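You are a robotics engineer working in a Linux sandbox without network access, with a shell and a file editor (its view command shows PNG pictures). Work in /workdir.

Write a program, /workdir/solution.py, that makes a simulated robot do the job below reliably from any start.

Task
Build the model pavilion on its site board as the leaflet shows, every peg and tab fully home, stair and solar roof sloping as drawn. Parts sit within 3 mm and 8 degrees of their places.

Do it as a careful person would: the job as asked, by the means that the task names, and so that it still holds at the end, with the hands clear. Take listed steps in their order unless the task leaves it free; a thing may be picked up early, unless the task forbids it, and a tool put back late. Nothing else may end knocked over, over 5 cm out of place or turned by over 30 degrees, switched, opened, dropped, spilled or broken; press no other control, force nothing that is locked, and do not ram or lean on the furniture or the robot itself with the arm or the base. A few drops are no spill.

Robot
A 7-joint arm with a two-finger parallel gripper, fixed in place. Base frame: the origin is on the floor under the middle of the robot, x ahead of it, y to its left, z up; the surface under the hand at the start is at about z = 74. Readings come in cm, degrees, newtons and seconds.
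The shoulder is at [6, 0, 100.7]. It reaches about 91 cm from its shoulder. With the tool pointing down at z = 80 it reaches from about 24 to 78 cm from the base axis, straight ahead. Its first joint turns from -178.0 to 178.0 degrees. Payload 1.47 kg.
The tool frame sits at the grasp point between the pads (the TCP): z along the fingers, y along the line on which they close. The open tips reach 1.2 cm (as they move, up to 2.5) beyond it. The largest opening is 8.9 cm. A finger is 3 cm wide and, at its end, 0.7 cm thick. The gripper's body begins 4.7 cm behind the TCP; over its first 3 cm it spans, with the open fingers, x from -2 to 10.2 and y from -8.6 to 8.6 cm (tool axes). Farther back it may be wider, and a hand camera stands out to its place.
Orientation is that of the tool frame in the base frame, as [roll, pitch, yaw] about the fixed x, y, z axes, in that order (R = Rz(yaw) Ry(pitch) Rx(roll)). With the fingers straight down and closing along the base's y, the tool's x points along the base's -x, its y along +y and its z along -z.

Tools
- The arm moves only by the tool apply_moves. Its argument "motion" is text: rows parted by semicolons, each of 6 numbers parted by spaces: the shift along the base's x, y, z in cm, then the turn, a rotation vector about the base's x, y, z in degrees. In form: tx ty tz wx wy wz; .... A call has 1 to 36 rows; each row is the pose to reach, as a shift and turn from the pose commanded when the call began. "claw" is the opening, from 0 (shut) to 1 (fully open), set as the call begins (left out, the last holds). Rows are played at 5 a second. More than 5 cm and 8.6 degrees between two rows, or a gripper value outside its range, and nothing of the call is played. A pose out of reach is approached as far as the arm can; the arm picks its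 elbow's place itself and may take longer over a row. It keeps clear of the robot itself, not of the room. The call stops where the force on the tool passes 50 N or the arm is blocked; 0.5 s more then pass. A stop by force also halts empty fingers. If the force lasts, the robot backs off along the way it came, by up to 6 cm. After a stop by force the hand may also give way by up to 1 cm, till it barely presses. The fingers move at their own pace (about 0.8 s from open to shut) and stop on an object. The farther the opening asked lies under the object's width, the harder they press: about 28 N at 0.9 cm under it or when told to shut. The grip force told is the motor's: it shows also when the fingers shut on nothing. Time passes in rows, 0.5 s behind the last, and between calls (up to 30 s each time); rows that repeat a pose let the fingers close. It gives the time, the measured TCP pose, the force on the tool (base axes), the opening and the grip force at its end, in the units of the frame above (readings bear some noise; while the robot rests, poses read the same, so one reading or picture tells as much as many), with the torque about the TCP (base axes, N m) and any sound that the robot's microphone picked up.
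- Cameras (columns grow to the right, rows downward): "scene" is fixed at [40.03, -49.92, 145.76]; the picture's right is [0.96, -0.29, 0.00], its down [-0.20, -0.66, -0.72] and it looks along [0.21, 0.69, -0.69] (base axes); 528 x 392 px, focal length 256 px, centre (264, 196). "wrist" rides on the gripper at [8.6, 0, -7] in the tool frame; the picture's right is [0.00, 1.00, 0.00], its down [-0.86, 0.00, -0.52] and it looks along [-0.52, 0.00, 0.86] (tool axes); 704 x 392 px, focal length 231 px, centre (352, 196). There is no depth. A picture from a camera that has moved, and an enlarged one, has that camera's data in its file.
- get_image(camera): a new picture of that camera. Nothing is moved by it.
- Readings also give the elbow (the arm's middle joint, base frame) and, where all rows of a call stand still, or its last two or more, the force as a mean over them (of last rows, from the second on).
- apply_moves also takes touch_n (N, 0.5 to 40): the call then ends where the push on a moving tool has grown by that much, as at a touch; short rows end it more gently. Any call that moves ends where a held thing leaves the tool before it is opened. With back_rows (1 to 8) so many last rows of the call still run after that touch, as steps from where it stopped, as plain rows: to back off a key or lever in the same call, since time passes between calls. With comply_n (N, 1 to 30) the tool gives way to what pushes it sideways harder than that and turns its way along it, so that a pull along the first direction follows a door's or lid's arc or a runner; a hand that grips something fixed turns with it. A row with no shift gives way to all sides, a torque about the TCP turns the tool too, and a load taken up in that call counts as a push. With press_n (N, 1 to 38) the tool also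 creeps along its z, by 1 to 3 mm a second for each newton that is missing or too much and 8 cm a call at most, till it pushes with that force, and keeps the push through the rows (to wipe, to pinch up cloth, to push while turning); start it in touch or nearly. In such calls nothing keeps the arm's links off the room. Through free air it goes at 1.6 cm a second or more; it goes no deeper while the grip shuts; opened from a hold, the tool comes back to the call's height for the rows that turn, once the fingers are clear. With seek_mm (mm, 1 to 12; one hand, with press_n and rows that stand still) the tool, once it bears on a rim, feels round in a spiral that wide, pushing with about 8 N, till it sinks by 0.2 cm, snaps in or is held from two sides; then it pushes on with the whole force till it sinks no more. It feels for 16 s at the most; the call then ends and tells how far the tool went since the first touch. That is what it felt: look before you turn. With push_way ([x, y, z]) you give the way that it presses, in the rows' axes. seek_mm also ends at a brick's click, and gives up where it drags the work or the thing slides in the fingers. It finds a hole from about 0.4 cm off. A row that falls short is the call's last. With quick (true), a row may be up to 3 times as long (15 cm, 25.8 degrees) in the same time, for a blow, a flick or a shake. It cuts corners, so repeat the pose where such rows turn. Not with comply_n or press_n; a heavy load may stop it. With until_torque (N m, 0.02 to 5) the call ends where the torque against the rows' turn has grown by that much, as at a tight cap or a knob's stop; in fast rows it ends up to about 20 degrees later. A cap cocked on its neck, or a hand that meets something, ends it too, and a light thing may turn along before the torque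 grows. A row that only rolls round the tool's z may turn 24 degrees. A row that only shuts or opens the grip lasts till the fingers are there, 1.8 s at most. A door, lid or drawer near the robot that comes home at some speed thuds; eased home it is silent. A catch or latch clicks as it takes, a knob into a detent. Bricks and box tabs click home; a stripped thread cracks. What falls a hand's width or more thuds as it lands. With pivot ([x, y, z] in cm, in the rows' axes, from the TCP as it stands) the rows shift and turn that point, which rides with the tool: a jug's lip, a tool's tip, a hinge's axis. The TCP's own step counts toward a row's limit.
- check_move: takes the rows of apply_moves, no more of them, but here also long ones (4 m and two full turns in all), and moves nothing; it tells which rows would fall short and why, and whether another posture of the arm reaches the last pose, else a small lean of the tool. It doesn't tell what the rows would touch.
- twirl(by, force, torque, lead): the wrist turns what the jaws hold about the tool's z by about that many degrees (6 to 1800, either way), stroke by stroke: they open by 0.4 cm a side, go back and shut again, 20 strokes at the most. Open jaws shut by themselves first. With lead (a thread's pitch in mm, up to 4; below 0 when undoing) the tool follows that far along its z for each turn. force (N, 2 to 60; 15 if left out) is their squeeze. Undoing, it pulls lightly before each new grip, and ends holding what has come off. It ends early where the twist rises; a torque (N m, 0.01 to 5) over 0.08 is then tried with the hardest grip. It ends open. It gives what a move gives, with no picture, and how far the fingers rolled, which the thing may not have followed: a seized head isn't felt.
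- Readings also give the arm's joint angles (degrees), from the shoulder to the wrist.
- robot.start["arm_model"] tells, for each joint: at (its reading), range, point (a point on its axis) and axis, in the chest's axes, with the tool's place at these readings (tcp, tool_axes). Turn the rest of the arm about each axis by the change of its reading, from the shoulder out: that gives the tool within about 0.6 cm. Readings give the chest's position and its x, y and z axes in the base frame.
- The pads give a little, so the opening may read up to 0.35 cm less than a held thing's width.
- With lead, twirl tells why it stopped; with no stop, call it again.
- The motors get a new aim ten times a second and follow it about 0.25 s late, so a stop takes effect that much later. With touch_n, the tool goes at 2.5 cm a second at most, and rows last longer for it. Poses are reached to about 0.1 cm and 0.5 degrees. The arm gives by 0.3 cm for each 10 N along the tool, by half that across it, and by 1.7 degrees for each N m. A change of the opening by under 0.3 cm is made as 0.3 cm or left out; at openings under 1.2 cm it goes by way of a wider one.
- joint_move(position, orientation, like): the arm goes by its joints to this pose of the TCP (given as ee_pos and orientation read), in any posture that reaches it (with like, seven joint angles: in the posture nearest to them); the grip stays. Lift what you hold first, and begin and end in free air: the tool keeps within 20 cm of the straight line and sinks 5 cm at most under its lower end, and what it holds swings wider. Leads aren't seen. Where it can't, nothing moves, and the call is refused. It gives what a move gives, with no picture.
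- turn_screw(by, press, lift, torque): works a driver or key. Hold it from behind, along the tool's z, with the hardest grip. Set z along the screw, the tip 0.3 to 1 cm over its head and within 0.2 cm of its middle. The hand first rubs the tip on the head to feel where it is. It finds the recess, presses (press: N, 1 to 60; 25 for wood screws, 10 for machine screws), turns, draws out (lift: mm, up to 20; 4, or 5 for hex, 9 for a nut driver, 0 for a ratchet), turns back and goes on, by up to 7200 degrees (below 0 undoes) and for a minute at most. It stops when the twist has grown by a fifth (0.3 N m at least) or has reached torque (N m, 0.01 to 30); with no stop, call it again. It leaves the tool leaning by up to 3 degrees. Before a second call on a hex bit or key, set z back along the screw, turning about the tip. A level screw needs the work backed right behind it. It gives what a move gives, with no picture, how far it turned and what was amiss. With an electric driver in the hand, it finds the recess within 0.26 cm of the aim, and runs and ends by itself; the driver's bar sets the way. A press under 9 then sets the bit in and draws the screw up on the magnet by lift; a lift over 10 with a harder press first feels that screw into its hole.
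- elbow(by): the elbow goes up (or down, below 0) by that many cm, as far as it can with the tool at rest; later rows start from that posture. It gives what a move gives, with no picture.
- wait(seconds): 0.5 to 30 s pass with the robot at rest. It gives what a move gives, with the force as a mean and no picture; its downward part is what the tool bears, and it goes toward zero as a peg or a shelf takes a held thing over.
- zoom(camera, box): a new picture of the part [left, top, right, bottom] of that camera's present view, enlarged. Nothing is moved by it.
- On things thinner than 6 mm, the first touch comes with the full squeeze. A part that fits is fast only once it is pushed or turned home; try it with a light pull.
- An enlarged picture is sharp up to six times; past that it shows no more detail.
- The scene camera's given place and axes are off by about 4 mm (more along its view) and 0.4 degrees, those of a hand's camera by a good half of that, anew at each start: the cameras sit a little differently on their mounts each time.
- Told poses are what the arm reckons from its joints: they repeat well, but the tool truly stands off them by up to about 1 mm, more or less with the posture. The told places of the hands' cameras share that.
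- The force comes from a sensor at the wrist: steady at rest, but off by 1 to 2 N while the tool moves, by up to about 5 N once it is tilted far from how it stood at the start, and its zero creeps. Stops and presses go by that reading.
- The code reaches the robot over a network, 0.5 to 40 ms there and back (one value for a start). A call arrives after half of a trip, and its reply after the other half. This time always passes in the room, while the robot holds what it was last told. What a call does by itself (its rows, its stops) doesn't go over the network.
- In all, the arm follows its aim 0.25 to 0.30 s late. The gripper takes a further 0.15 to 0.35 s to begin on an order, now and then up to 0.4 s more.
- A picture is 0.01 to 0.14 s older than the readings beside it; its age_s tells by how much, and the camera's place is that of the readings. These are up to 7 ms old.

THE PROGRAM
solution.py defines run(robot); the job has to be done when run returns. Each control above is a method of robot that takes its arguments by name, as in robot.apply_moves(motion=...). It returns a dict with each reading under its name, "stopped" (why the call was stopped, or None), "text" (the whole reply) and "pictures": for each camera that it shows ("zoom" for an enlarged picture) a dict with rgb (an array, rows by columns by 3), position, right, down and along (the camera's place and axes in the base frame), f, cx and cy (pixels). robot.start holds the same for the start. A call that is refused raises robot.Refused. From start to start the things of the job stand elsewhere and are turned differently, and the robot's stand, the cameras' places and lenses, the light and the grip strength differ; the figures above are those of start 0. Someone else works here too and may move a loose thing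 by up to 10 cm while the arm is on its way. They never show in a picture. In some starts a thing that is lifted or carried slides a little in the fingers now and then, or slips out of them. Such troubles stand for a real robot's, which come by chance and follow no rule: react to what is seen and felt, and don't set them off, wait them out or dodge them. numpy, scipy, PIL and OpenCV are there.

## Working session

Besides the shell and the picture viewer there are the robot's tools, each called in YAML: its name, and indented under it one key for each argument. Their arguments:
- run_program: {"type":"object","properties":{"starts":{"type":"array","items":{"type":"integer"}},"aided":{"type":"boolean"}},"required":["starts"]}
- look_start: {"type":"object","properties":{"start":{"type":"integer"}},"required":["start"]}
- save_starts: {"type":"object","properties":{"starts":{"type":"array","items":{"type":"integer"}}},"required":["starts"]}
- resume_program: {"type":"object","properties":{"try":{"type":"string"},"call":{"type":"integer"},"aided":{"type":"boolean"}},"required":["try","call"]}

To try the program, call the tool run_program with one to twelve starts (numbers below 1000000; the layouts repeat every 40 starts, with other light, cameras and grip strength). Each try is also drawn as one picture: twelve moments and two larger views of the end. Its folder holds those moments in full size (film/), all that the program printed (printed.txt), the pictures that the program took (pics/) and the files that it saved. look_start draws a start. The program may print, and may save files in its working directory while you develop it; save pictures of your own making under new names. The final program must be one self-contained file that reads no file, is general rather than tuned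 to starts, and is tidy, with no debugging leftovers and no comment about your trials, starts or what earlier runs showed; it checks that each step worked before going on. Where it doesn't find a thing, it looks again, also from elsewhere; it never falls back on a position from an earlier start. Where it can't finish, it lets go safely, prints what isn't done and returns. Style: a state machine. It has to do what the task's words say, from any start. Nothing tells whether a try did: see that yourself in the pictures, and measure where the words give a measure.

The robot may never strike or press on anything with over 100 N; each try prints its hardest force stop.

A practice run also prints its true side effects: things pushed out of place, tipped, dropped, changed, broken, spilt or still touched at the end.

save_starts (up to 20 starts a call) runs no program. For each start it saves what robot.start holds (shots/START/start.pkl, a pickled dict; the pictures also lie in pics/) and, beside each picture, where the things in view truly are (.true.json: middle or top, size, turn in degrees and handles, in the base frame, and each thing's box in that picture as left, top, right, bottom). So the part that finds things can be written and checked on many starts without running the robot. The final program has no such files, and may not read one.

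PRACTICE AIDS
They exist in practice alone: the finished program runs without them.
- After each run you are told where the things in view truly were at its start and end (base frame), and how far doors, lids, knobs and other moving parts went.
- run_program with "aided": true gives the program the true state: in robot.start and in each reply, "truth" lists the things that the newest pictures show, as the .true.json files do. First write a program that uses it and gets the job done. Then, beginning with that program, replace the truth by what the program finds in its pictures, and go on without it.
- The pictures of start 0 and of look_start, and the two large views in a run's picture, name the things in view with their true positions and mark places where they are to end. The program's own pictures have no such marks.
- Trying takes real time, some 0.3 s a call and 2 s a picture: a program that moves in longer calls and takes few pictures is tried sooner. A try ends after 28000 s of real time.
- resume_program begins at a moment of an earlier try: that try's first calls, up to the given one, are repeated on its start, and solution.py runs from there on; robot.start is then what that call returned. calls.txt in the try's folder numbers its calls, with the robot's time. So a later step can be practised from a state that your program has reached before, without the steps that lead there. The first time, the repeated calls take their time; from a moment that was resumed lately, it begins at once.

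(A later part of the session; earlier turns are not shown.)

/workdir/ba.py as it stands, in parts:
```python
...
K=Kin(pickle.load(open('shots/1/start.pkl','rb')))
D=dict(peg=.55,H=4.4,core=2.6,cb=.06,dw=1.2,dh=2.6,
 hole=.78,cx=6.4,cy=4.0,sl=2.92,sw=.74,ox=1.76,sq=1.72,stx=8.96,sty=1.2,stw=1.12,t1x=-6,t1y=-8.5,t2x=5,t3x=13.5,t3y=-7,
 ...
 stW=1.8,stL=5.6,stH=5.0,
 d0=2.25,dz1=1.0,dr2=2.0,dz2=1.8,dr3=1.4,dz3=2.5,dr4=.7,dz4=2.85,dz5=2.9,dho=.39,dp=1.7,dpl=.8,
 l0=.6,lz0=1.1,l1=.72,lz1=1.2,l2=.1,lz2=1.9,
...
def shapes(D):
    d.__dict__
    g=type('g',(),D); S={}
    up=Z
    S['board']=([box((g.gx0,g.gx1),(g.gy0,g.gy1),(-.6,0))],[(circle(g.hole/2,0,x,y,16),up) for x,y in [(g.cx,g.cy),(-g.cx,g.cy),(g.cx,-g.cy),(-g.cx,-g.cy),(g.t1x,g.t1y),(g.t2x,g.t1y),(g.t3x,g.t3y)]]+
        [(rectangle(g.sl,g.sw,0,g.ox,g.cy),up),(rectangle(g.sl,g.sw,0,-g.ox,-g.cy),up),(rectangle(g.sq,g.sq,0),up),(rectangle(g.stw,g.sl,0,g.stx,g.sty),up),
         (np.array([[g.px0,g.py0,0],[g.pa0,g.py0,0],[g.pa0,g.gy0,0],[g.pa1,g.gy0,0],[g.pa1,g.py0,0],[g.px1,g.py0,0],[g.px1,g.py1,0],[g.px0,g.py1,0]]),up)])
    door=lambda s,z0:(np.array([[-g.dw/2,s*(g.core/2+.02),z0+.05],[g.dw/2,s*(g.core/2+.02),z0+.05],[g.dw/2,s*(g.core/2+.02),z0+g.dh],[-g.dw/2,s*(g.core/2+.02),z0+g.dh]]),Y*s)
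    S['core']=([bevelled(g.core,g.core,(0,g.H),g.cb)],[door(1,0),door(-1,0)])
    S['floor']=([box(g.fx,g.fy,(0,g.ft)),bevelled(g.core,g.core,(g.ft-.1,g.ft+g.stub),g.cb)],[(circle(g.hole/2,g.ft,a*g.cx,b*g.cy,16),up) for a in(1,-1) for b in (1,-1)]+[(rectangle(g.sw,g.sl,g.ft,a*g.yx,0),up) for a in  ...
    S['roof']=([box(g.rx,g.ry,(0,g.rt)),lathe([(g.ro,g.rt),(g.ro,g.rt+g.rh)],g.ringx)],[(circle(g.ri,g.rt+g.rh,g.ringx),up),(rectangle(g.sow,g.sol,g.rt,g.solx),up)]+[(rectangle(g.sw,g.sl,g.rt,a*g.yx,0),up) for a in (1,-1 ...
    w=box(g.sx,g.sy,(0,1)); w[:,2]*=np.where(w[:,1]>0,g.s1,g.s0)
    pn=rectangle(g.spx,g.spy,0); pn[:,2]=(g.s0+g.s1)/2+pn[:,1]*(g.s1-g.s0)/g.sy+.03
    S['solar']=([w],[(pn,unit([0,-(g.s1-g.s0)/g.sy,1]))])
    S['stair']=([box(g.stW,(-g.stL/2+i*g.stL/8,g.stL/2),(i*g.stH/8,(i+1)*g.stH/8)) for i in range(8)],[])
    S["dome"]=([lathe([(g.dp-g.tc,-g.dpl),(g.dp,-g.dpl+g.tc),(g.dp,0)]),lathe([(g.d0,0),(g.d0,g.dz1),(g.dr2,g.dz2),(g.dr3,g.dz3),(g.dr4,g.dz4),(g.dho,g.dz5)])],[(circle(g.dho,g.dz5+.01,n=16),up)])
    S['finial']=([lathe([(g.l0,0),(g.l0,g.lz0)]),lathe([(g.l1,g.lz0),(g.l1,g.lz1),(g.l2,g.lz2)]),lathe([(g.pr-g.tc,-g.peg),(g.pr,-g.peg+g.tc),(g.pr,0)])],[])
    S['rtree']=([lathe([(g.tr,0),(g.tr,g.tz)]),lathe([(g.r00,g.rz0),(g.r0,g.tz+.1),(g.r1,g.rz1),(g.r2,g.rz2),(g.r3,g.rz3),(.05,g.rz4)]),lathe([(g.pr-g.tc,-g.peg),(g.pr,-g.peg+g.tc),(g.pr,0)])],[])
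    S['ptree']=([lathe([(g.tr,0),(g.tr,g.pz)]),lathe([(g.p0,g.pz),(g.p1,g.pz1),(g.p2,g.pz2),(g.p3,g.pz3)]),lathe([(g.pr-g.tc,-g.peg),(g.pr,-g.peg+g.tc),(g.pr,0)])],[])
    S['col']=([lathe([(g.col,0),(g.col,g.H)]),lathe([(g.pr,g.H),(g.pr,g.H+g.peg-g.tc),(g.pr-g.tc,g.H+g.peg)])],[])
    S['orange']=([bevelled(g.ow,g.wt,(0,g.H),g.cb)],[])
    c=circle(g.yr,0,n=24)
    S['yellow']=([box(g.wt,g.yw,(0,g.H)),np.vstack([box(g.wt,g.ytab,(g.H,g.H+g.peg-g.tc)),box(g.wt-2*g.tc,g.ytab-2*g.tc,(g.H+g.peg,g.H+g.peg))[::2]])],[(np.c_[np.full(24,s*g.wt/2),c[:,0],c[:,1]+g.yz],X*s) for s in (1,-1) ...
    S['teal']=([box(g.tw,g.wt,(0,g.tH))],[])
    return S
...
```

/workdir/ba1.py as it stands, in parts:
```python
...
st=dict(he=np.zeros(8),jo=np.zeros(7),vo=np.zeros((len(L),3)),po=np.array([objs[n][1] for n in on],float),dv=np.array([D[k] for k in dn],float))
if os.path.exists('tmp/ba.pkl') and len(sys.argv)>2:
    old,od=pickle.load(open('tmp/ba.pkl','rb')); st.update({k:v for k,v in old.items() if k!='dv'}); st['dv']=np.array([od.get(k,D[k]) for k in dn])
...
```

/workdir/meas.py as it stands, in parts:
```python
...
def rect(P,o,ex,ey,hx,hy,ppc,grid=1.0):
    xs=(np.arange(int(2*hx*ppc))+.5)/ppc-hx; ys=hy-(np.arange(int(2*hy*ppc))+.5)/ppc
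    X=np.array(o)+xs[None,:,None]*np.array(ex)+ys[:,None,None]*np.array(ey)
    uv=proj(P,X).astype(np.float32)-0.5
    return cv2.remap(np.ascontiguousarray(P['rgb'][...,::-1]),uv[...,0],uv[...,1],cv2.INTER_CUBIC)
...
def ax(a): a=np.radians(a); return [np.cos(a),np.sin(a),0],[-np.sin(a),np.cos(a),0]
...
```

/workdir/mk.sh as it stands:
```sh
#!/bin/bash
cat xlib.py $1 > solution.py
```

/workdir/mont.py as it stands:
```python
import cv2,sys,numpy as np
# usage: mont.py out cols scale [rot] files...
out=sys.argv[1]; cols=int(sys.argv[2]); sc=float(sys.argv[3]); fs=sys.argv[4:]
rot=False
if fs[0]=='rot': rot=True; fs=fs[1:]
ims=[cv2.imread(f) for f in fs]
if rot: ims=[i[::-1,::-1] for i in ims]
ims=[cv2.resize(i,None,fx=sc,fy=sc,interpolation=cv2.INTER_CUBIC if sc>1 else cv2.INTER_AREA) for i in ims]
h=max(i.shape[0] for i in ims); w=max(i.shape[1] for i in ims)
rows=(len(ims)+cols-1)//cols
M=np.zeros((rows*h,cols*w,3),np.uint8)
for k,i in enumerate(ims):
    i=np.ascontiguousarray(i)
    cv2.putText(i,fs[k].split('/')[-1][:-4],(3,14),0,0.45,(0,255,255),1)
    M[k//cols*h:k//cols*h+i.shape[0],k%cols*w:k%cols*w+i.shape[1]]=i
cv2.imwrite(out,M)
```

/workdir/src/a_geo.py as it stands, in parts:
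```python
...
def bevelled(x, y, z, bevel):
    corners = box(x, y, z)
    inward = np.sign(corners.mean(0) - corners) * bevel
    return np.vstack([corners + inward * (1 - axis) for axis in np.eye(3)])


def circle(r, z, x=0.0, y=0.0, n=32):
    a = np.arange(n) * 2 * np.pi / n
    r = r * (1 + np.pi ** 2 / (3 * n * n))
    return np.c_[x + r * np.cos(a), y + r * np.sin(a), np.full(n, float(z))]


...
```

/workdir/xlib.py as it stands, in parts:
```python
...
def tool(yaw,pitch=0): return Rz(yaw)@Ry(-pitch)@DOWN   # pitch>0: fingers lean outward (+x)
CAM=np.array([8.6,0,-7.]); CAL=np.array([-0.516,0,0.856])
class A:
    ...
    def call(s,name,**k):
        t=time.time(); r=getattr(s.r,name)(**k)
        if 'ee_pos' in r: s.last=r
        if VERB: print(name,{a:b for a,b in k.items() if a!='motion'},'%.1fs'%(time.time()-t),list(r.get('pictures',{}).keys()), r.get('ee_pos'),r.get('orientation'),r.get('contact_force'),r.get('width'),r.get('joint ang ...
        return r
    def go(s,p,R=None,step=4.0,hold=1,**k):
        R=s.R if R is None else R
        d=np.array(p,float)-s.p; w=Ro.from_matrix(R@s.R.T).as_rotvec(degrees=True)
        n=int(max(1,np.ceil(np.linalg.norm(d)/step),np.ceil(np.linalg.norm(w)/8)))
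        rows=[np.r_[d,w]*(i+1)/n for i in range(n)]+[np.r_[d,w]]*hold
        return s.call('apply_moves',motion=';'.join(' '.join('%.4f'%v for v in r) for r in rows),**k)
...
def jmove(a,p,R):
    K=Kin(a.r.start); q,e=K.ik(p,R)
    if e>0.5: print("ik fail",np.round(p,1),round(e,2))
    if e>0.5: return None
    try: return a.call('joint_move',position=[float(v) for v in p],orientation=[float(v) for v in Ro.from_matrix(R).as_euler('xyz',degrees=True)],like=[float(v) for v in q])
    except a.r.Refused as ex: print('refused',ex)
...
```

View /workdir/tmp/a.png

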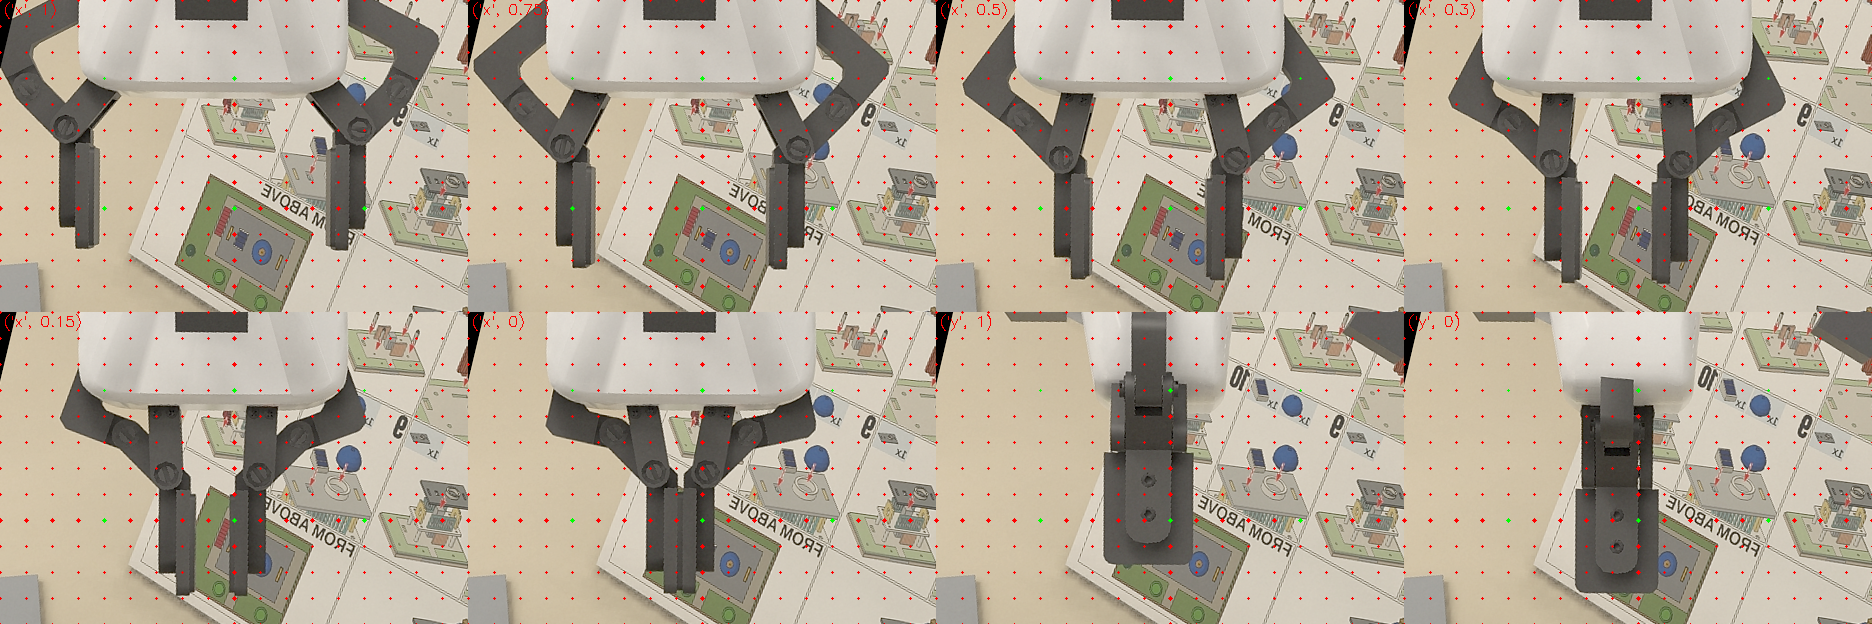

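View /workdir/tmp/b.png

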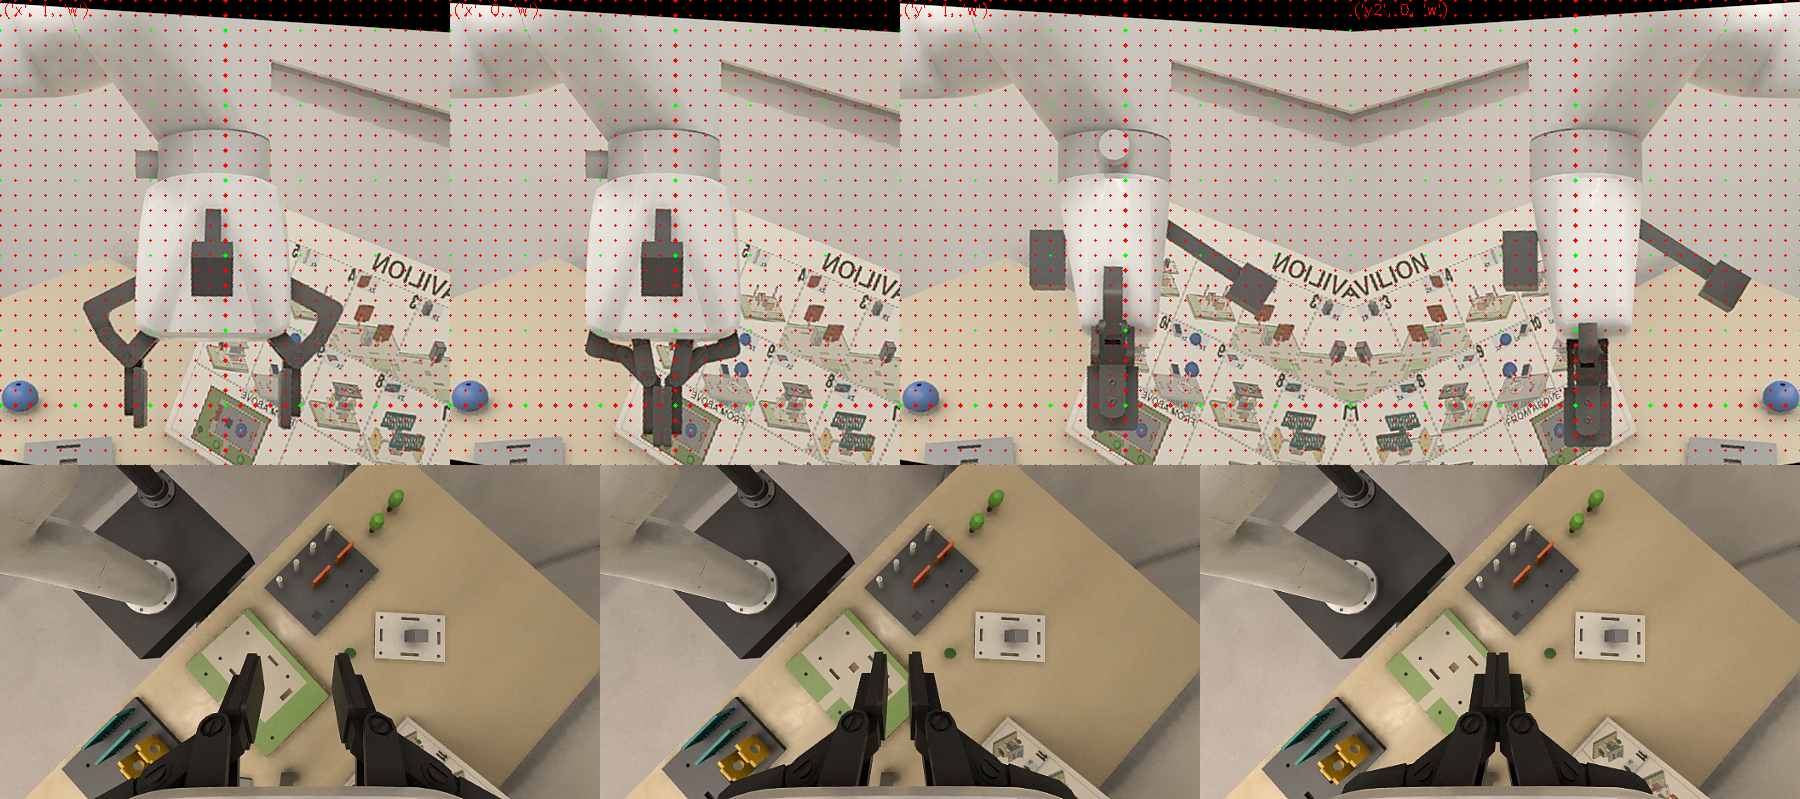

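```bash
cd /workdir; cat > g2.py <<'EOF'
from meas import *
G=[e for e in pickle.load(open('runs/006_start1/survey2.pkl','rb')) if e[0]==('rack',)]
out=[]
for e,o,y in zip(G,[[27.58,28.49,75]]*2+[[27.59,-24.94,75]]*2,[-90.1]*2+[-90.62]*2):
    ex,ey=ax(y); o=np.array(o)+np.array(ey)*4
    im=rect(e[1],o,ex,ey,15,10,28); im=(255*(im/255.)**0.7).astype(np.uint8)
    for x in range(-15,16):
        for z in range(-10,10): cv2.circle(im,(int((x+15)*28),int((10-z)*28)),1,(0,0,255) if x%5 or (z+4)%5 else (0,255,0),-1)
    out.append(im)
cv2.imwrite('tmp/a.png',np.vstack([np.hstack(out[:2]),np.hstack(out[2:])]))
EOF
python3 g2.py;  python3 mont.py tmp/b.png 4 0.9 tmp/s{10,11,12,13,14,15,16,17,18,19}.png
```

```text
(no output)
```

View /workdir/tmp/a.png

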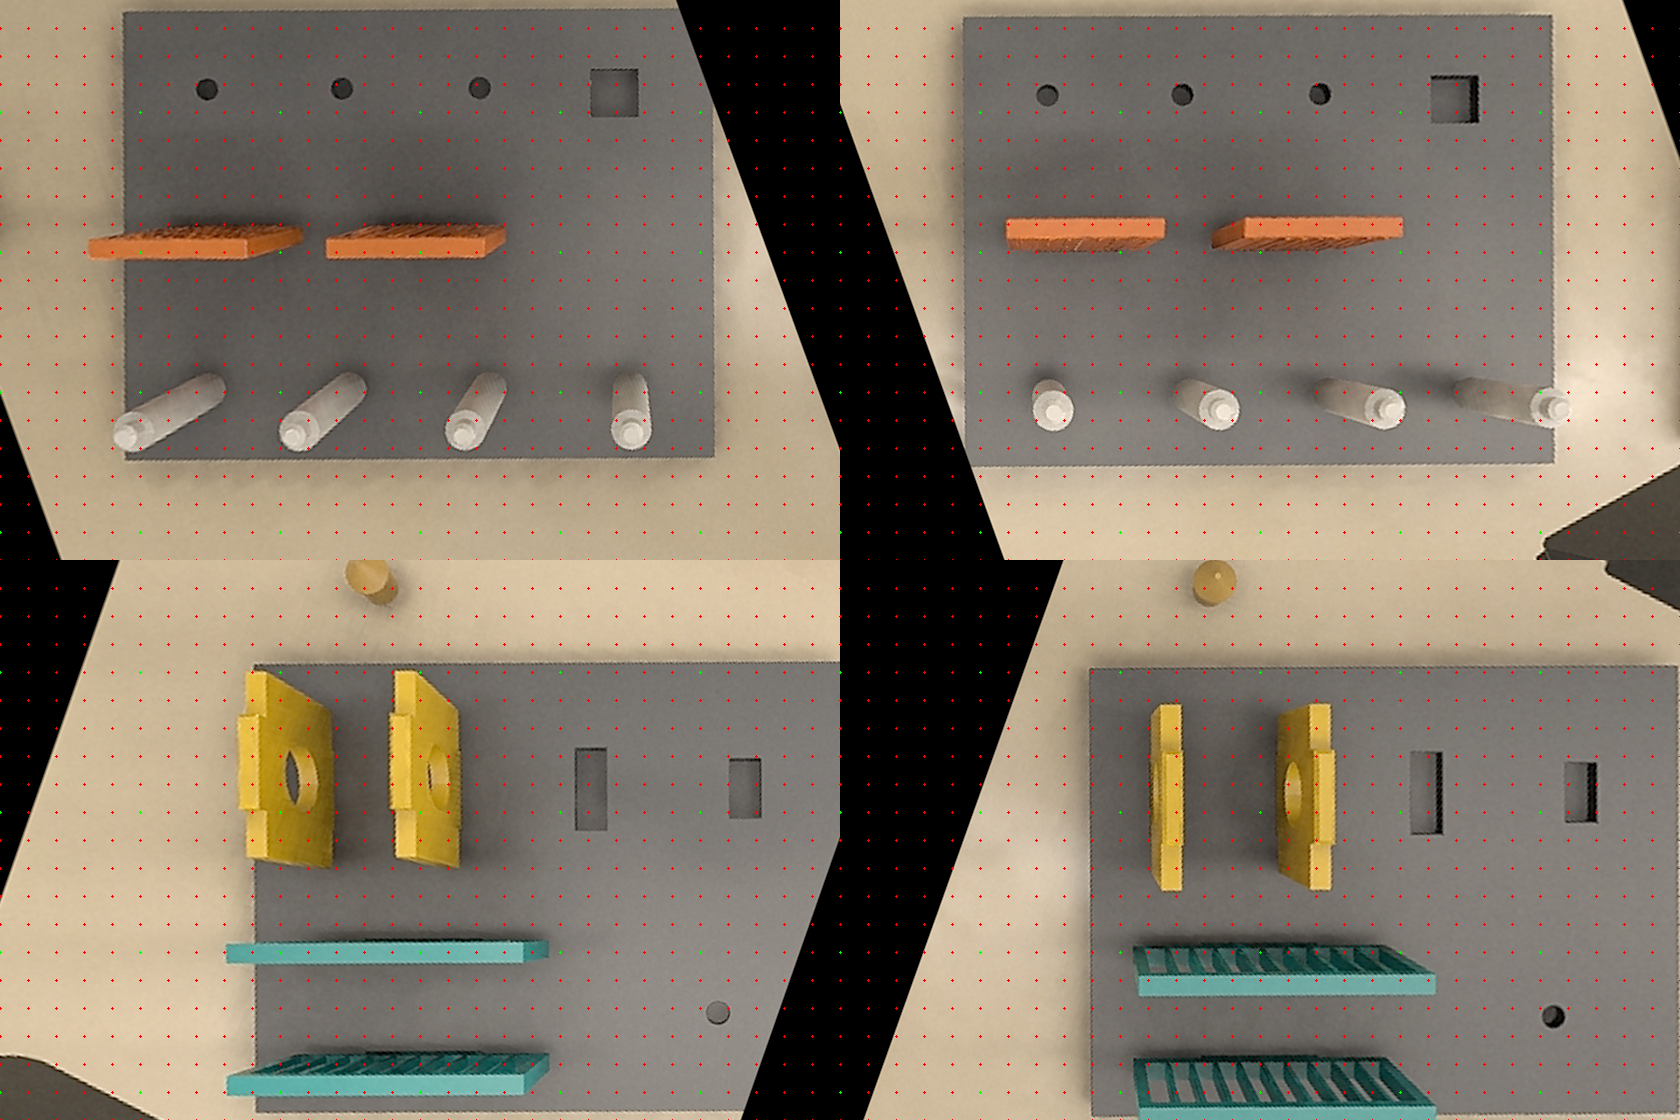

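View /workdir/tmp/b.png

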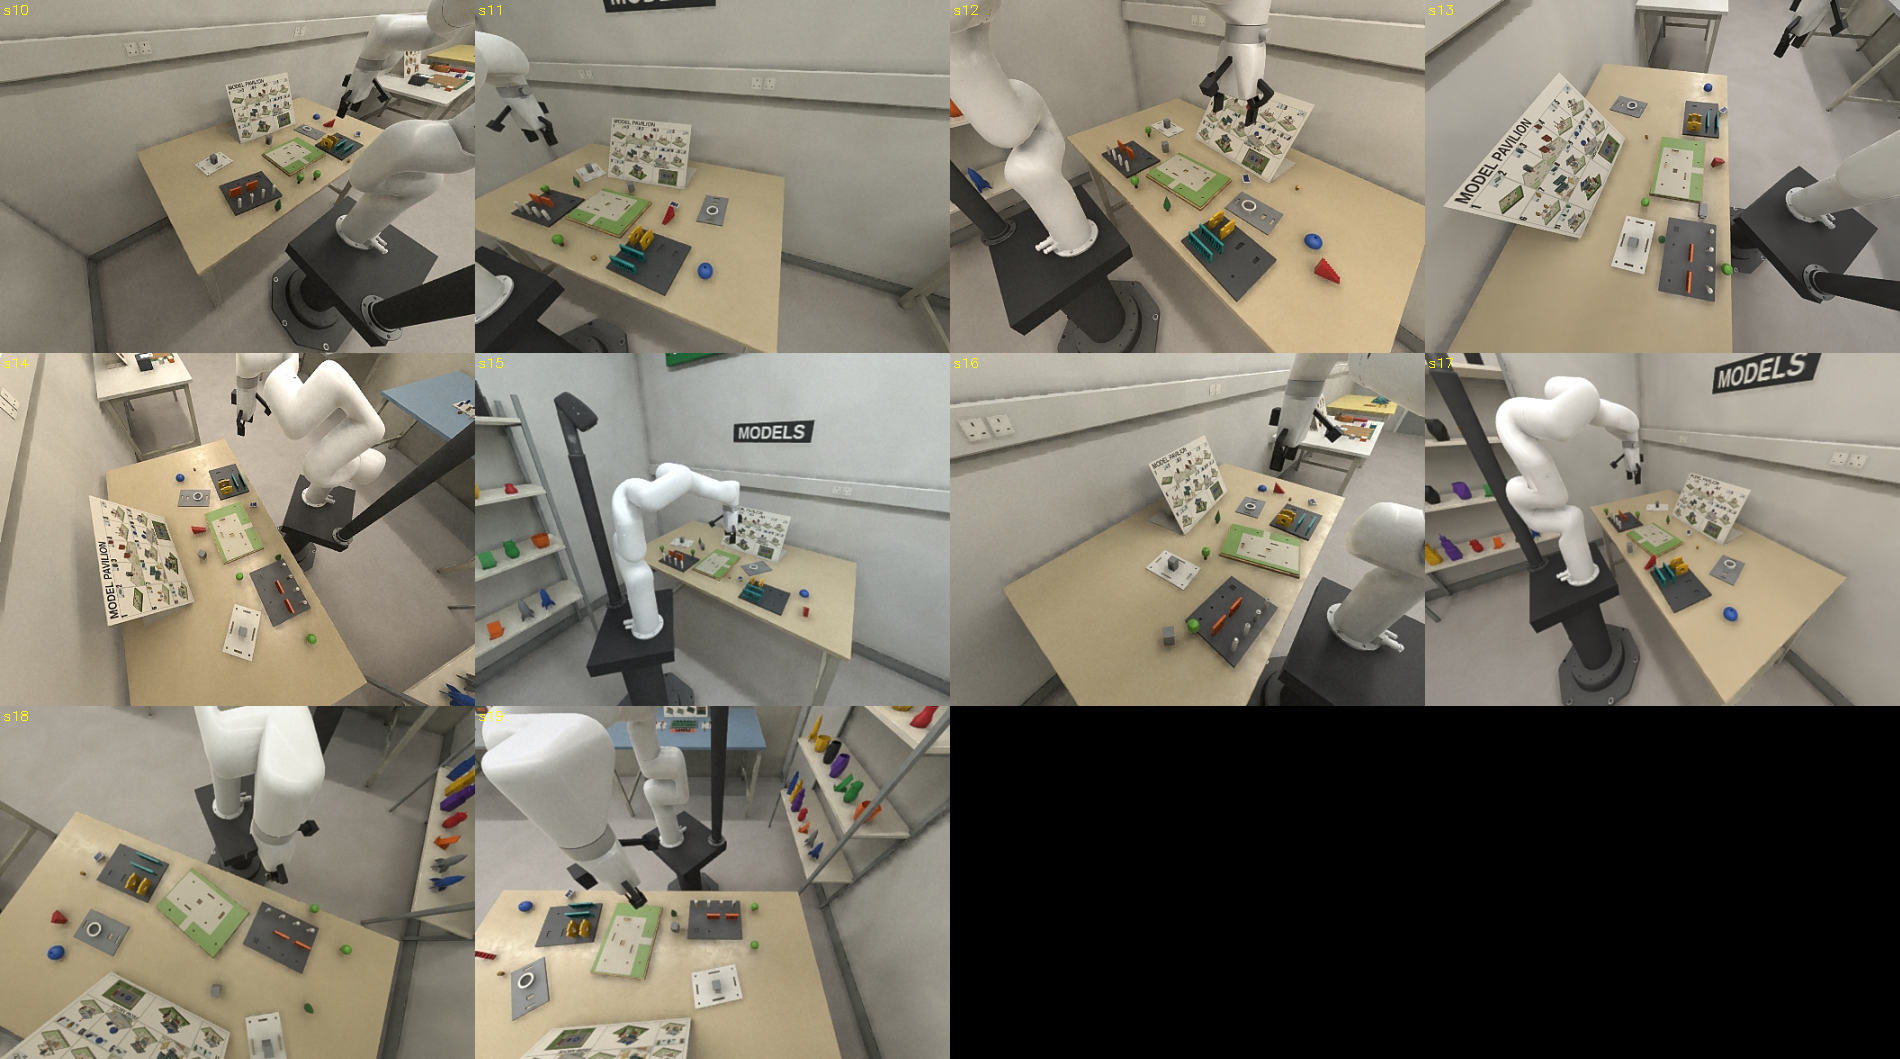

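```bash
cd /workdir; python3 - <<'EOF'
import json,numpy as np,collections
R=collections.defaultdict(list)
for i in range(20):
    t=json.load(open(f'shots/{i}/pics/000_scene.true.json'))['things']
    for x in t:
        p=np.array(x['centre'][:2])-[6,0]; R[x['name']].append((np.hypot(*p),np.degrees(np.arctan2(p[1],p[0])),x['tilt']))
for k,v in R.items():
    v=np.array(v); print(k,len(v),'r',np.sort(v[:,0])[[0,1,2,-3,-2,-1]].round(),'az',v[:,1].min().round(),v[:,1].max().round(),'tilt',sorted(set(v[:,2])))
EOF
cat > e4.py <<'EOF'
def run(robot):
    a=A(robot); log=[]
    a.go(a.p+[0,0,max(0,112-a.p[2])],claw=0.0)
    def P(az):
        R=tool(az+180,-28); c=np.array([6+54*np.cos(np.radians(az)),54*np.sin(np.radians(az)),122]); return c-R@CAM,R
    azs=[-45,-10,25,60,95]
    if np.degrees(np.arctan2(a.p[1],a.p[0]-6))>25: azs=azs[::-1]
    jmove(a,*P(azs[0]))
    for az in azs:
        a.go(*P(az),hold=2)
        d=dict(state=dict(a.last),full=a.call('get_image',camera='wrist')['pictures']['wrist'],tiles=[a.call('zoom',camera='wrist',box=[x,y,x+352,y+196])['pictures']['zoom'] for y in (0,196) for x in (0,352)])
        log.append(d)
    pickle.dump(dict(log=log,start=robot.start),open('sv.pkl','wb'))
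EOF
./mk.sh e4.py
```

```text
model site board 20 r [33. 34. 38. 57. 58. 59.] az -21.0 57.0 tilt [np.float64(0.0)]
grey lift core 20 r [21. 23. 23. 62. 66. 67.] az -24.0 65.0 tilt [np.float64(0.0), np.float64(90.0)]
white column 65 r [23. 26. 28. 53. 54. 56.] az 22.0 97.0 tilt [np.float64(0.0)]
orange wall 40 r [31. 36. 36. 57. 57. 59.] az 27.0 92.0 tilt [np.float64(0.0)]
yellow end wall 40 r [35. 37. 38. 60. 61. 61.] az -49.0 28.0 tilt [np.float64(0.0)]
teal window screen 40 r [30. 32. 33. 55. 55. 56.] az -59.0 22.0 tilt [np.float64(0.0)]
round tree 38 r [20. 25. 25. 70. 74. 79.] az -21.0 103.0 tilt [np.float64(0.0), np.float64(83.0)]
pointed tree 20 r [23. 25. 27. 68. 71. 76.] az -22.0 87.0 tilt [np.float64(0.0)]
red stair 20 r [24. 28. 33. 74. 78. 83.] az -62.0 41.0 tilt [np.float64(0.0), np.float64(8.0)]
solar roof 4 r [32. 51. 52. 51. 52. 64.] az -50.0 32.0 tilt [np.float64(0.0)]
gold lantern 4 r [48. 59. 66. 59. 66. 82.] az -36.0 29.0 tilt [np.float64(0.0)]
white upper floor 4 r [56. 70. 71. 70. 71. 73.] az 28.0 80.0 tilt [np.float64(0.0)]
grey roof 3 r [52. 67. 78. 52. 67. 78.] az -30.0 26.0 tilt [np.float64(0.0)]
Traceback (most recent call last):
  File "<stdin>", line 8, in <module>
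IndexError: index 1 is out of bounds for axis 0 with size 1
```

run_program:
  starts: [0,4,8,19]

```text
start 0: the program ran to its end; ended at 17 s after 32 calls; force stops 0; side effects: none; picture: runs/007_start0/film.png
truly, at the start (base frame, cm): model site board middle [49.2, 36.6, 74.9], turned -45.0 degrees; grey lift core middle [37.9, 18.6, 76.5], turned -143.0 degrees; white column middle [10.6, 46.2, 77.2], turned -41.0 degrees; white column middle [14.3, 42.9, 77.2], turned -41.0 degrees; white column middle [18.1, 39.6, 77.2], turned -41.0 degrees; white column middle [21.8, 36.3, 77.2], turned -41.0 degrees; orange wall middle [14.9, 49.7, 76.9], turned -41.0 degrees; yellow end wall middle [55.9, 16.9, 77.2], turned -43.0 degrees; teal window screen middle [54.7, 10.3, 76.9], turned -43.0 degrees; round tree middle [23.2, 54.1, 76.8], turned -165.0 degrees; orange wall middle [20.4, 44.9, 76.9], turned -41.0 degrees; yellow end wall middle [59.2, 13.9, 77.2], turned -43.0 degrees; teal window screen middle [51.9, 7.4, 76.9], turned -43.0 degrees; round tree middle [34.1, 74.3, 76.8], turned 31.0 degrees; pointed tree middle [30.9, 30.5, 77.5], turned 71.0 degrees; red stair middle [68.6, 0.0, 76.9], turned 76.0 degrees
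truly, at the end (base frame, cm): model site board middle [49.2, 36.6, 74.9], turned -45.0 degrees; yellow end wall middle [55.9, 16.9, 77.2], turned -43.0 degrees; teal window screen middle [54.7, 10.3, 76.9], turned -43.0 degrees; yellow end wall middle [59.2, 13.9, 77.2], turned -43.0 degrees; teal window screen middle [51.9, 7.4, 76.9], turned -43.0 degrees; round tree middle [34.1, 74.3, 76.8], turned 31.0 degrees; red stair middle [68.6, 0.0, 76.9], turned 76.0 degrees; solar roof middle [84.8, -3.1, 75.1], turned 70.0 degrees; gold lantern middle [77.4, 6.4, 75.2], turned -16.0 degrees; white upper floor middle [34.5, 57.7, 76.5], turned -40.0 degrees; grey roof middle [70.5, 22.1, 74.9], turned -49.0 degrees; blue dome middle [80.8, 13.4, 75.5], turned 147.0 degrees

start 4: the program ran to its end; ended at 17 s after 32 calls; force stops 0; side effects: none; picture: runs/007_start4/film.png
truly, at the start (base frame, cm): model site board middle [34.6, 34.4, 74.9], turned 133.0 degrees; grey lift core middle [48.1, 41.2, 76.5], turned -58.0 degrees; white column middle [5.0, 53.9, 77.2], turned -50.0 degrees; white column middle [8.3, 50.1, 77.2], turned -50.0 degrees; white column middle [11.5, 46.3, 77.2], turned -50.0 degrees; white column middle [14.7, 42.5, 77.2], turned -50.0 degrees; orange wall middle [9.9, 56.7, 76.9], turned -50.0 degrees; yellow end wall middle [50.4, 22.3, 77.2], turned -49.0 degrees; teal window screen middle [48.5, 15.9, 76.9], turned -49.0 degrees; round tree middle [47.1, 57.0, 76.8], turned 134.0 degrees; orange wall middle [14.5, 51.2, 76.9], turned -50.0 degrees; yellow end wall middle [53.4, 18.9, 77.2], turned -49.0 degrees; teal window screen middle [45.4, 13.3, 76.9], turned -49.0 degrees; round tree middle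 [2.3, 63.6, 76.8], turned 142.0 degrees; pointed tree middle [37.4, 59.2, 77.5], turned -179.0 degrees; red stair middle [76.5, 32.5, 76.8], turned -165.0 degrees
truly, at the end (base frame, cm): model site board middle [34.6, 34.4, 74.9], turned 133.0 degrees; grey lift core middle [48.1, 41.2, 76.5], turned -58.0 degrees; white column middle [5.0, 53.9, 77.2], turned -50.0 degrees; white column middle [8.3, 50.1, 77.2], turned -50.0 degrees; white column middle [11.5, 46.3, 77.2], turned -50.0 degrees; white column middle [14.7, 42.5, 77.2], turned -50.0 degrees; orange wall middle [9.9, 56.7, 76.9], turned -50.0 degrees; yellow end wall middle [50.4, 22.3, 77.2], turned -49.0 degrees; teal window screen middle [48.5, 15.9, 76.9], turned -49.0 degrees; round tree middle [47.1, 57.0, 76.8], turned 134.0 degrees; orange wall middle [14.5, 51.2, 76.9], turned -50.0 degrees; yellow end wall middle [53.4, 18.9, 77.2], turned -49.0 degrees; teal window screen middle [45.4, 13.3, 76.9], turned -49.0 degrees; round tree middle [2.3, 63.6, 76.8], turned 142.0 degrees; pointed tree middle [37.4, 59.2, 77.5], turned -179.0 degrees; red stair middle [76.5, 32.5, 76.8], turned -165.0 degrees

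start 8: the program ran to its end; ended at 17 s after 32 calls; force stops 0; side effects: none; picture: runs/007_start8/film.png
truly, at the start (base frame, cm): model site board middle [35.3, 28.9, 74.9], turned -30.0 degrees; grey lift core middle [34.8, 51.9, 76.5], turned -155.0 degrees; white column middle [4.9, 48.3, 77.2], turned -44.0 degrees; white column middle [8.5, 44.8, 77.2], turned -44.0 degrees; white column middle [12.0, 41.3, 77.2], turned -44.0 degrees; white column middle [15.6, 37.8, 77.2], turned -44.0 degrees; orange wall middle [9.4, 51.5, 76.9], turned -44.0 degrees; yellow end wall middle [50.9, 15.5, 77.2], turned -43.0 degrees; teal window screen middle [49.6, 9.0, 76.9], turned -43.0 degrees; round tree middle [36.3, 56.4, 75.2], turned 9.0 degrees; orange wall middle [14.6, 46.5, 76.9], turned -44.0 degrees; yellow end wall middle [54.2, 12.5, 77.2], turned -43.0 degrees; teal window screen middle [46.9, 6.0, 76.9], turned -43.0 degrees; round tree middle [4.0, 40.7, 76.8], turned 70.0 degrees; pointed tree middle [41.1, 54.2, 77.5], turned 137.0 degrees; red stair middle [67.9, -5.0, 76.8], turned -31.0 degrees
truly, at the end (base frame, cm): model site board middle [35.3, 28.9, 74.9], turned -30.0 degrees; grey lift core middle [34.8, 51.9, 76.5], turned -155.0 degrees; white column middle [4.9, 48.3, 77.2], turned -44.0 degrees; white column middle [8.5, 44.8, 77.2], turned -44.0 degrees; white column middle [12.0, 41.3, 77.2], turned -44.0 degrees; white column middle [15.6, 37.8, 77.2], turned -44.0 degrees; orange wall middle [9.4, 51.5, 76.9], turned -44.0 degrees; yellow end wall middle [50.9, 15.5, 77.2], turned -43.0 degrees; teal window screen middle [49.6, 9.0, 76.9], turned -43.0 degrees; round tree middle [36.3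, 56.4, 75.2], turned 9.0 degrees; orange wall middle [14.6, 46.5, 76.9], turned -44.0 degrees; yellow end wall middle [54.2, 12.5, 77.2], turned -43.0 degrees; teal window screen middle [46.9, 6.0, 76.9], turned -43.0 degrees; round tree middle [4.0, 40.7, 76.8], turned 70.0 degrees; pointed tree middle [41.1, 54.2, 77.5], turned 137.0 degrees; red stair middle [67.9, -5.0, 76.8], turned -31.0 degrees

start 19: the program ran to its end; ended at 17 s after 32 calls; force stops 0; side effects: none; picture: runs/007_start19/film.png
truly, at the start (base frame, cm): model site board middle [49.0, 29.5, 74.9], turned -140.0 degrees; grey lift core middle [34.5, 39.4, 76.5], turned -53.0 degrees; orange wall middle [16.3, 51.6, 76.9], turned -45.0 degrees; yellow end wall middle [58.9, 16.3, 77.2], turned -40.0 degrees; teal window screen middle [57.9, 9.7, 76.9], turned -40.0 degrees; round tree middle [18.5, 64.5, 76.8], turned -130.0 degrees; orange wall middle [21.4, 46.5, 76.9], turned -45.0 degrees; yellow end wall middle [62.3, 13.4, 77.2], turned -40.0 degrees; teal window screen middle [55.4, 6.6, 76.9], turned -40.0 degrees; round tree middle [6.9, 55.3, 76.8], turned 131.0 degrees; pointed tree middle [31.4, 34.6, 77.5], turned 179.0 degrees; red stair middle [89.1, -0.5, 76.8], turned -145.0 degrees; solar roof middle [57.5, -4.2, 75.1], turned 105.0 degrees; gold lantern middle [87.1, 9.5, 75.2], turned 159.0 degrees; white upper floor middle [37.0, 63.8, 76.5], turned 146.0 degrees; grey roof middle [81.9, 20.0, 74.9], turned 76.0 degrees
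truly, at the end (base frame, cm): model site board middle [49.0, 29.5, 74.9], turned -140.0 degrees; grey lift core middle [34.5, 39.4, 76.5], turned -53.0 degrees; orange wall middle [16.3, 51.6, 76.9], turned -45.0 degrees; yellow end wall middle [58.9, 16.3, 77.2], turned -40.0 degrees; teal window screen middle [57.9, 9.7, 76.9], turned -40.0 degrees; round tree middle [18.5, 64.5, 76.8], turned -130.0 degrees; orange wall middle [21.4, 46.5, 76.9], turned -45.0 degrees; yellow end wall middle [62.3, 13.4, 77.2], turned -40.0 degrees; teal window screen middle [55.4, 6.6, 76.9], turned -40.0 degrees; round tree middle [6.9, 55.3, 76.8], turned 131.0 degrees; pointed tree middle [31.4, 34.6, 77.5], turned 179.0 degrees; red stair middle [89.1, -0.5, 76.8], turned -145.0 degrees; solar roof middle [57.5, -4.2, 75.1], turned 105.0 degrees; gold lantern middle [87.1, 9.5, 75.2], turned 159.0 degrees; white upper floor middle [37.0, 63.8, 76.5], turned 146.0 degrees; grey roof middle [81.9, 20.0, 74.9], turned 76.0 degrees
```

```bash
cd /workdir; python3 - <<'EOF'
import json,numpy as np,pickle,cv2
for i in range(20):
    seen={}
    for c in ('scene','wrist'):
        for x in json.load(open(f'shots/{i}/pics/000_{c}.true.json'))['things']:
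            if x['tilt']: seen[(x['name'],tuple(x['centre']))]=(x['tilt'],x['foot_top_z'])
            if x['name'] in('solar roof','gold lantern','blue dome','grey roof','white upper floor') and i in(5,19,18): print('   ',x['name'],x['size'],x['foot_top_z'])
    if seen: print(i,seen)
rows=[]
for s in (8,19):
    D=pickle.load(open(f'runs/007_start{s}/sv.pkl','rb'))
    print([d['state']['joint angles'] for d in D['log']])
    print([(t['f'],t['cx'],t['cy']) for t in D['log'][0]['tiles']])
    for d in D['log']:
        t=[x['rgb'] for x in d['tiles']]; m=np.vstack([np.hstack(t[:2]),np.hstack(t[2:])])[...,::-1]
        rows.append(cv2.resize(m,(640,356),interpolation=cv2.INTER_AREA))
cv2.imwrite('tmp/a.png',np.vstack([np.hstack(rows[1:4]),np.hstack([rows[4],rows[5],rows[6]]),np.hstack(rows[7:10])]))
EOF
```

```text
0 {('red stair', (68.6, 0.0, 76.9)): (8, [73.8, 80.1])}
8 {('round tree', (36.3, 56.4, 75.2)): (83, [73.0, 77.4])}
13 {('grey lift core', (25.1, 31.1, 75.3)): (90, [74.0, 76.6])}
    solar roof [2.4, 3.6, 2.2] [74.0, 76.2]
    gold lantern [1.5, 1.5, 2.4] [74.0, 76.4]
    white upper floor [15.6, 10.4, 5.0] [74.0, 79.0]
    grey roof [15.6, 10.4, 1.8] [74.0, 75.8]
    solar roof [2.4, 3.6, 2.2] [74.0, 76.2]
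    gold lantern [1.5, 1.5, 2.4] [74.0, 76.4]
    white upper floor [15.6, 10.4, 5.0] [74.0, 79.0]
    grey roof [15.6, 10.4, 1.8] [74.0, 75.8]
[[-42.7, -17.3, -1.9, 120.3, -0.9, 49.0, 0.7], [-23.4, -18.0, 11.6, 120.7, 5.8, 48.9, -4.0], [-6.3, -19.8, 26.9, 120.2, 13.4, 50.1, -9.6], [11.8, -23.5, 40.1, 119.4, 23.2, 52.5, -16.9], [36.8, -28.0, 47.1, 119.2, 30.4, 54.6, -21.7]]
[(461.3, 704.0, 392.0), (461.3, 0.0, 392.0), (461.3, 704.0, 0.0), (461.3, 0.0, 0.0)]
[[92.6, -17.3, 2.1, 120.3, 1.3, 49.2, -0.9], [73.1, -17.8, -11.4, 120.6, -5.3, 48.6, 4.0], [54.4, -19.6, -25.1, 120.3, -12.9, 50.0, 9.5], [37.9, -23.5, -39.9, 119.3, -22.9, 52.6, 16.1], [17.3, -29.6, -49.6, 118.6, -33.5, 56.2, 23.9]]
[(461.3, 704.0, 392.0), (461.3, 0.0, 392.0), (461.3, 704.0, 0.0), (461.3, 0.0, 0.0)]
```

View /workdir/tmp/a.png

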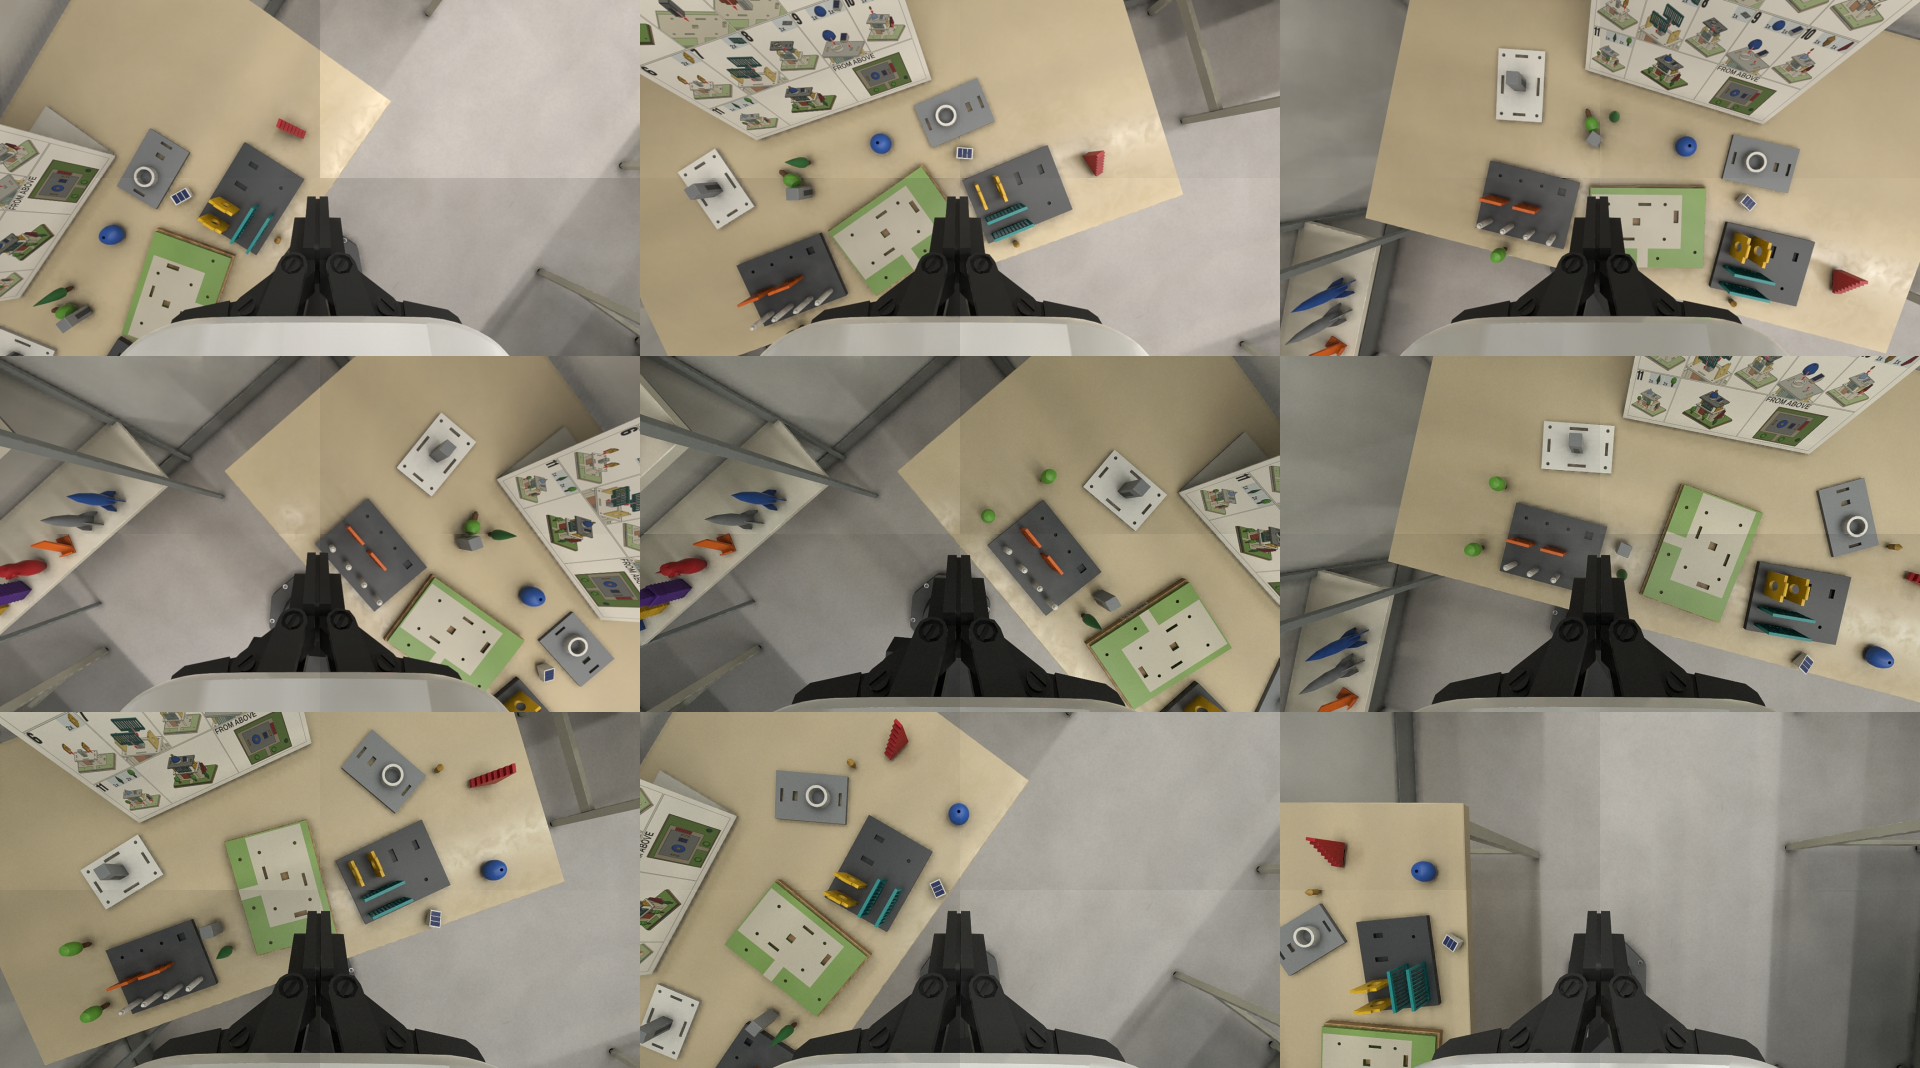

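```bash
cd /workdir; python3 - <<'EOF'
import pickle,numpy as np,re
st,od=pickle.load(open('tmp/ba.pkl','rb'))
od.update(dz1=.85,dr2=2.0,dz2=1.5,dr3=1.25,dz3=2.3,dr4=.8,dz4=2.45,dz5=2.55,dho=.39,dp=1.7,dpl=.65,Hc=4.35,Ho=4.35,Hy=4.4,ob=.04,cb=.06,ft=.6,stub=4.35)
pickle.dump((st,od),open('tmp/ba.pkl','wb'))
s=open('ba.py').read()
s=s.replace("D=dict(peg=.55,","D=dict(Hc=4.35,Ho=4.35,Hy=4.4,ob=.04,peg=.55,").replace("bevelled(g.core,g.core,(0,g.H),g.cb)","bevelled(g.core,g.core,(0,g.Hc),g.cb)").replace("bevelled(g.ow,g.wt,(0,g.H),g.cb)","bevelled(g.ow,g.wt,(0,g.Ho),g.ob)")
s=s.replace("(g.dr4,g.dz4),(g.dho,g.dz5)","(g.dho,g.dz5)").replace("d0=2.25,dz1=1.0,dr2=2.0,dz2=1.8,dr3=1.4,dz3=2.5,dr4=.7,dz4=2.85,dz5=2.9","d0=2.3,dz1=.85,dr2=2.0,dz2=1.5,dr3=1.25,dz3=2.3,dr4=.7,dz4=2.85,dz5=2.55")
s=s.replace("(g.r00,g.rz0),(g.r0,g.tz+.1),","(g.r0,g.tz),")
open('ba.py','w').write(s)
EOF
python3 ba1.py "[(10,1),(8,1),(6,1),(4,1),(3,1)]" c | tail -2 | tr ' ' '\n' | grep -E "^(Hc|Ho|H|ob|cb|ow|wt|d[a-z0-9]*|tz|r[0-3]|rz[1-4]|stub|ft|rt|rh|ri|tH|peg)=" | tr '\n' ' '; python3 -c "
import pickle; print(pickle.load(open('tmp/ba.pkl','rb'))[0]['po'][6])"
```

```text
Hc=4.385 Ho=4.378 ob=0.068 peg=0.555 H=4.407 cb=0.081 dw=1.243 dh=2.862 ft=0.566 stub=4.391 rt=0.589 ri=1.732 rh=1.152 d0=2.296 dz1=0.810 dr2=2.061 dz2=1.394 dr3=1.480 dz3=2.080 dr4=0.700 dz4=2.850 dz5=2.411 dho=0.375 dp=1.742 dpl=0.580 tz=1.983 r0=1.183 r1=1.475 rz1=2.743 r2=1.501 rz2=3.684 r3=1.099 rz3=4.617 rz4=5.000 ow=4.823 wt=0.607 tH=4.324 [ 57.98785123 -39.8983698   74.6782353   -6.61006338]
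```

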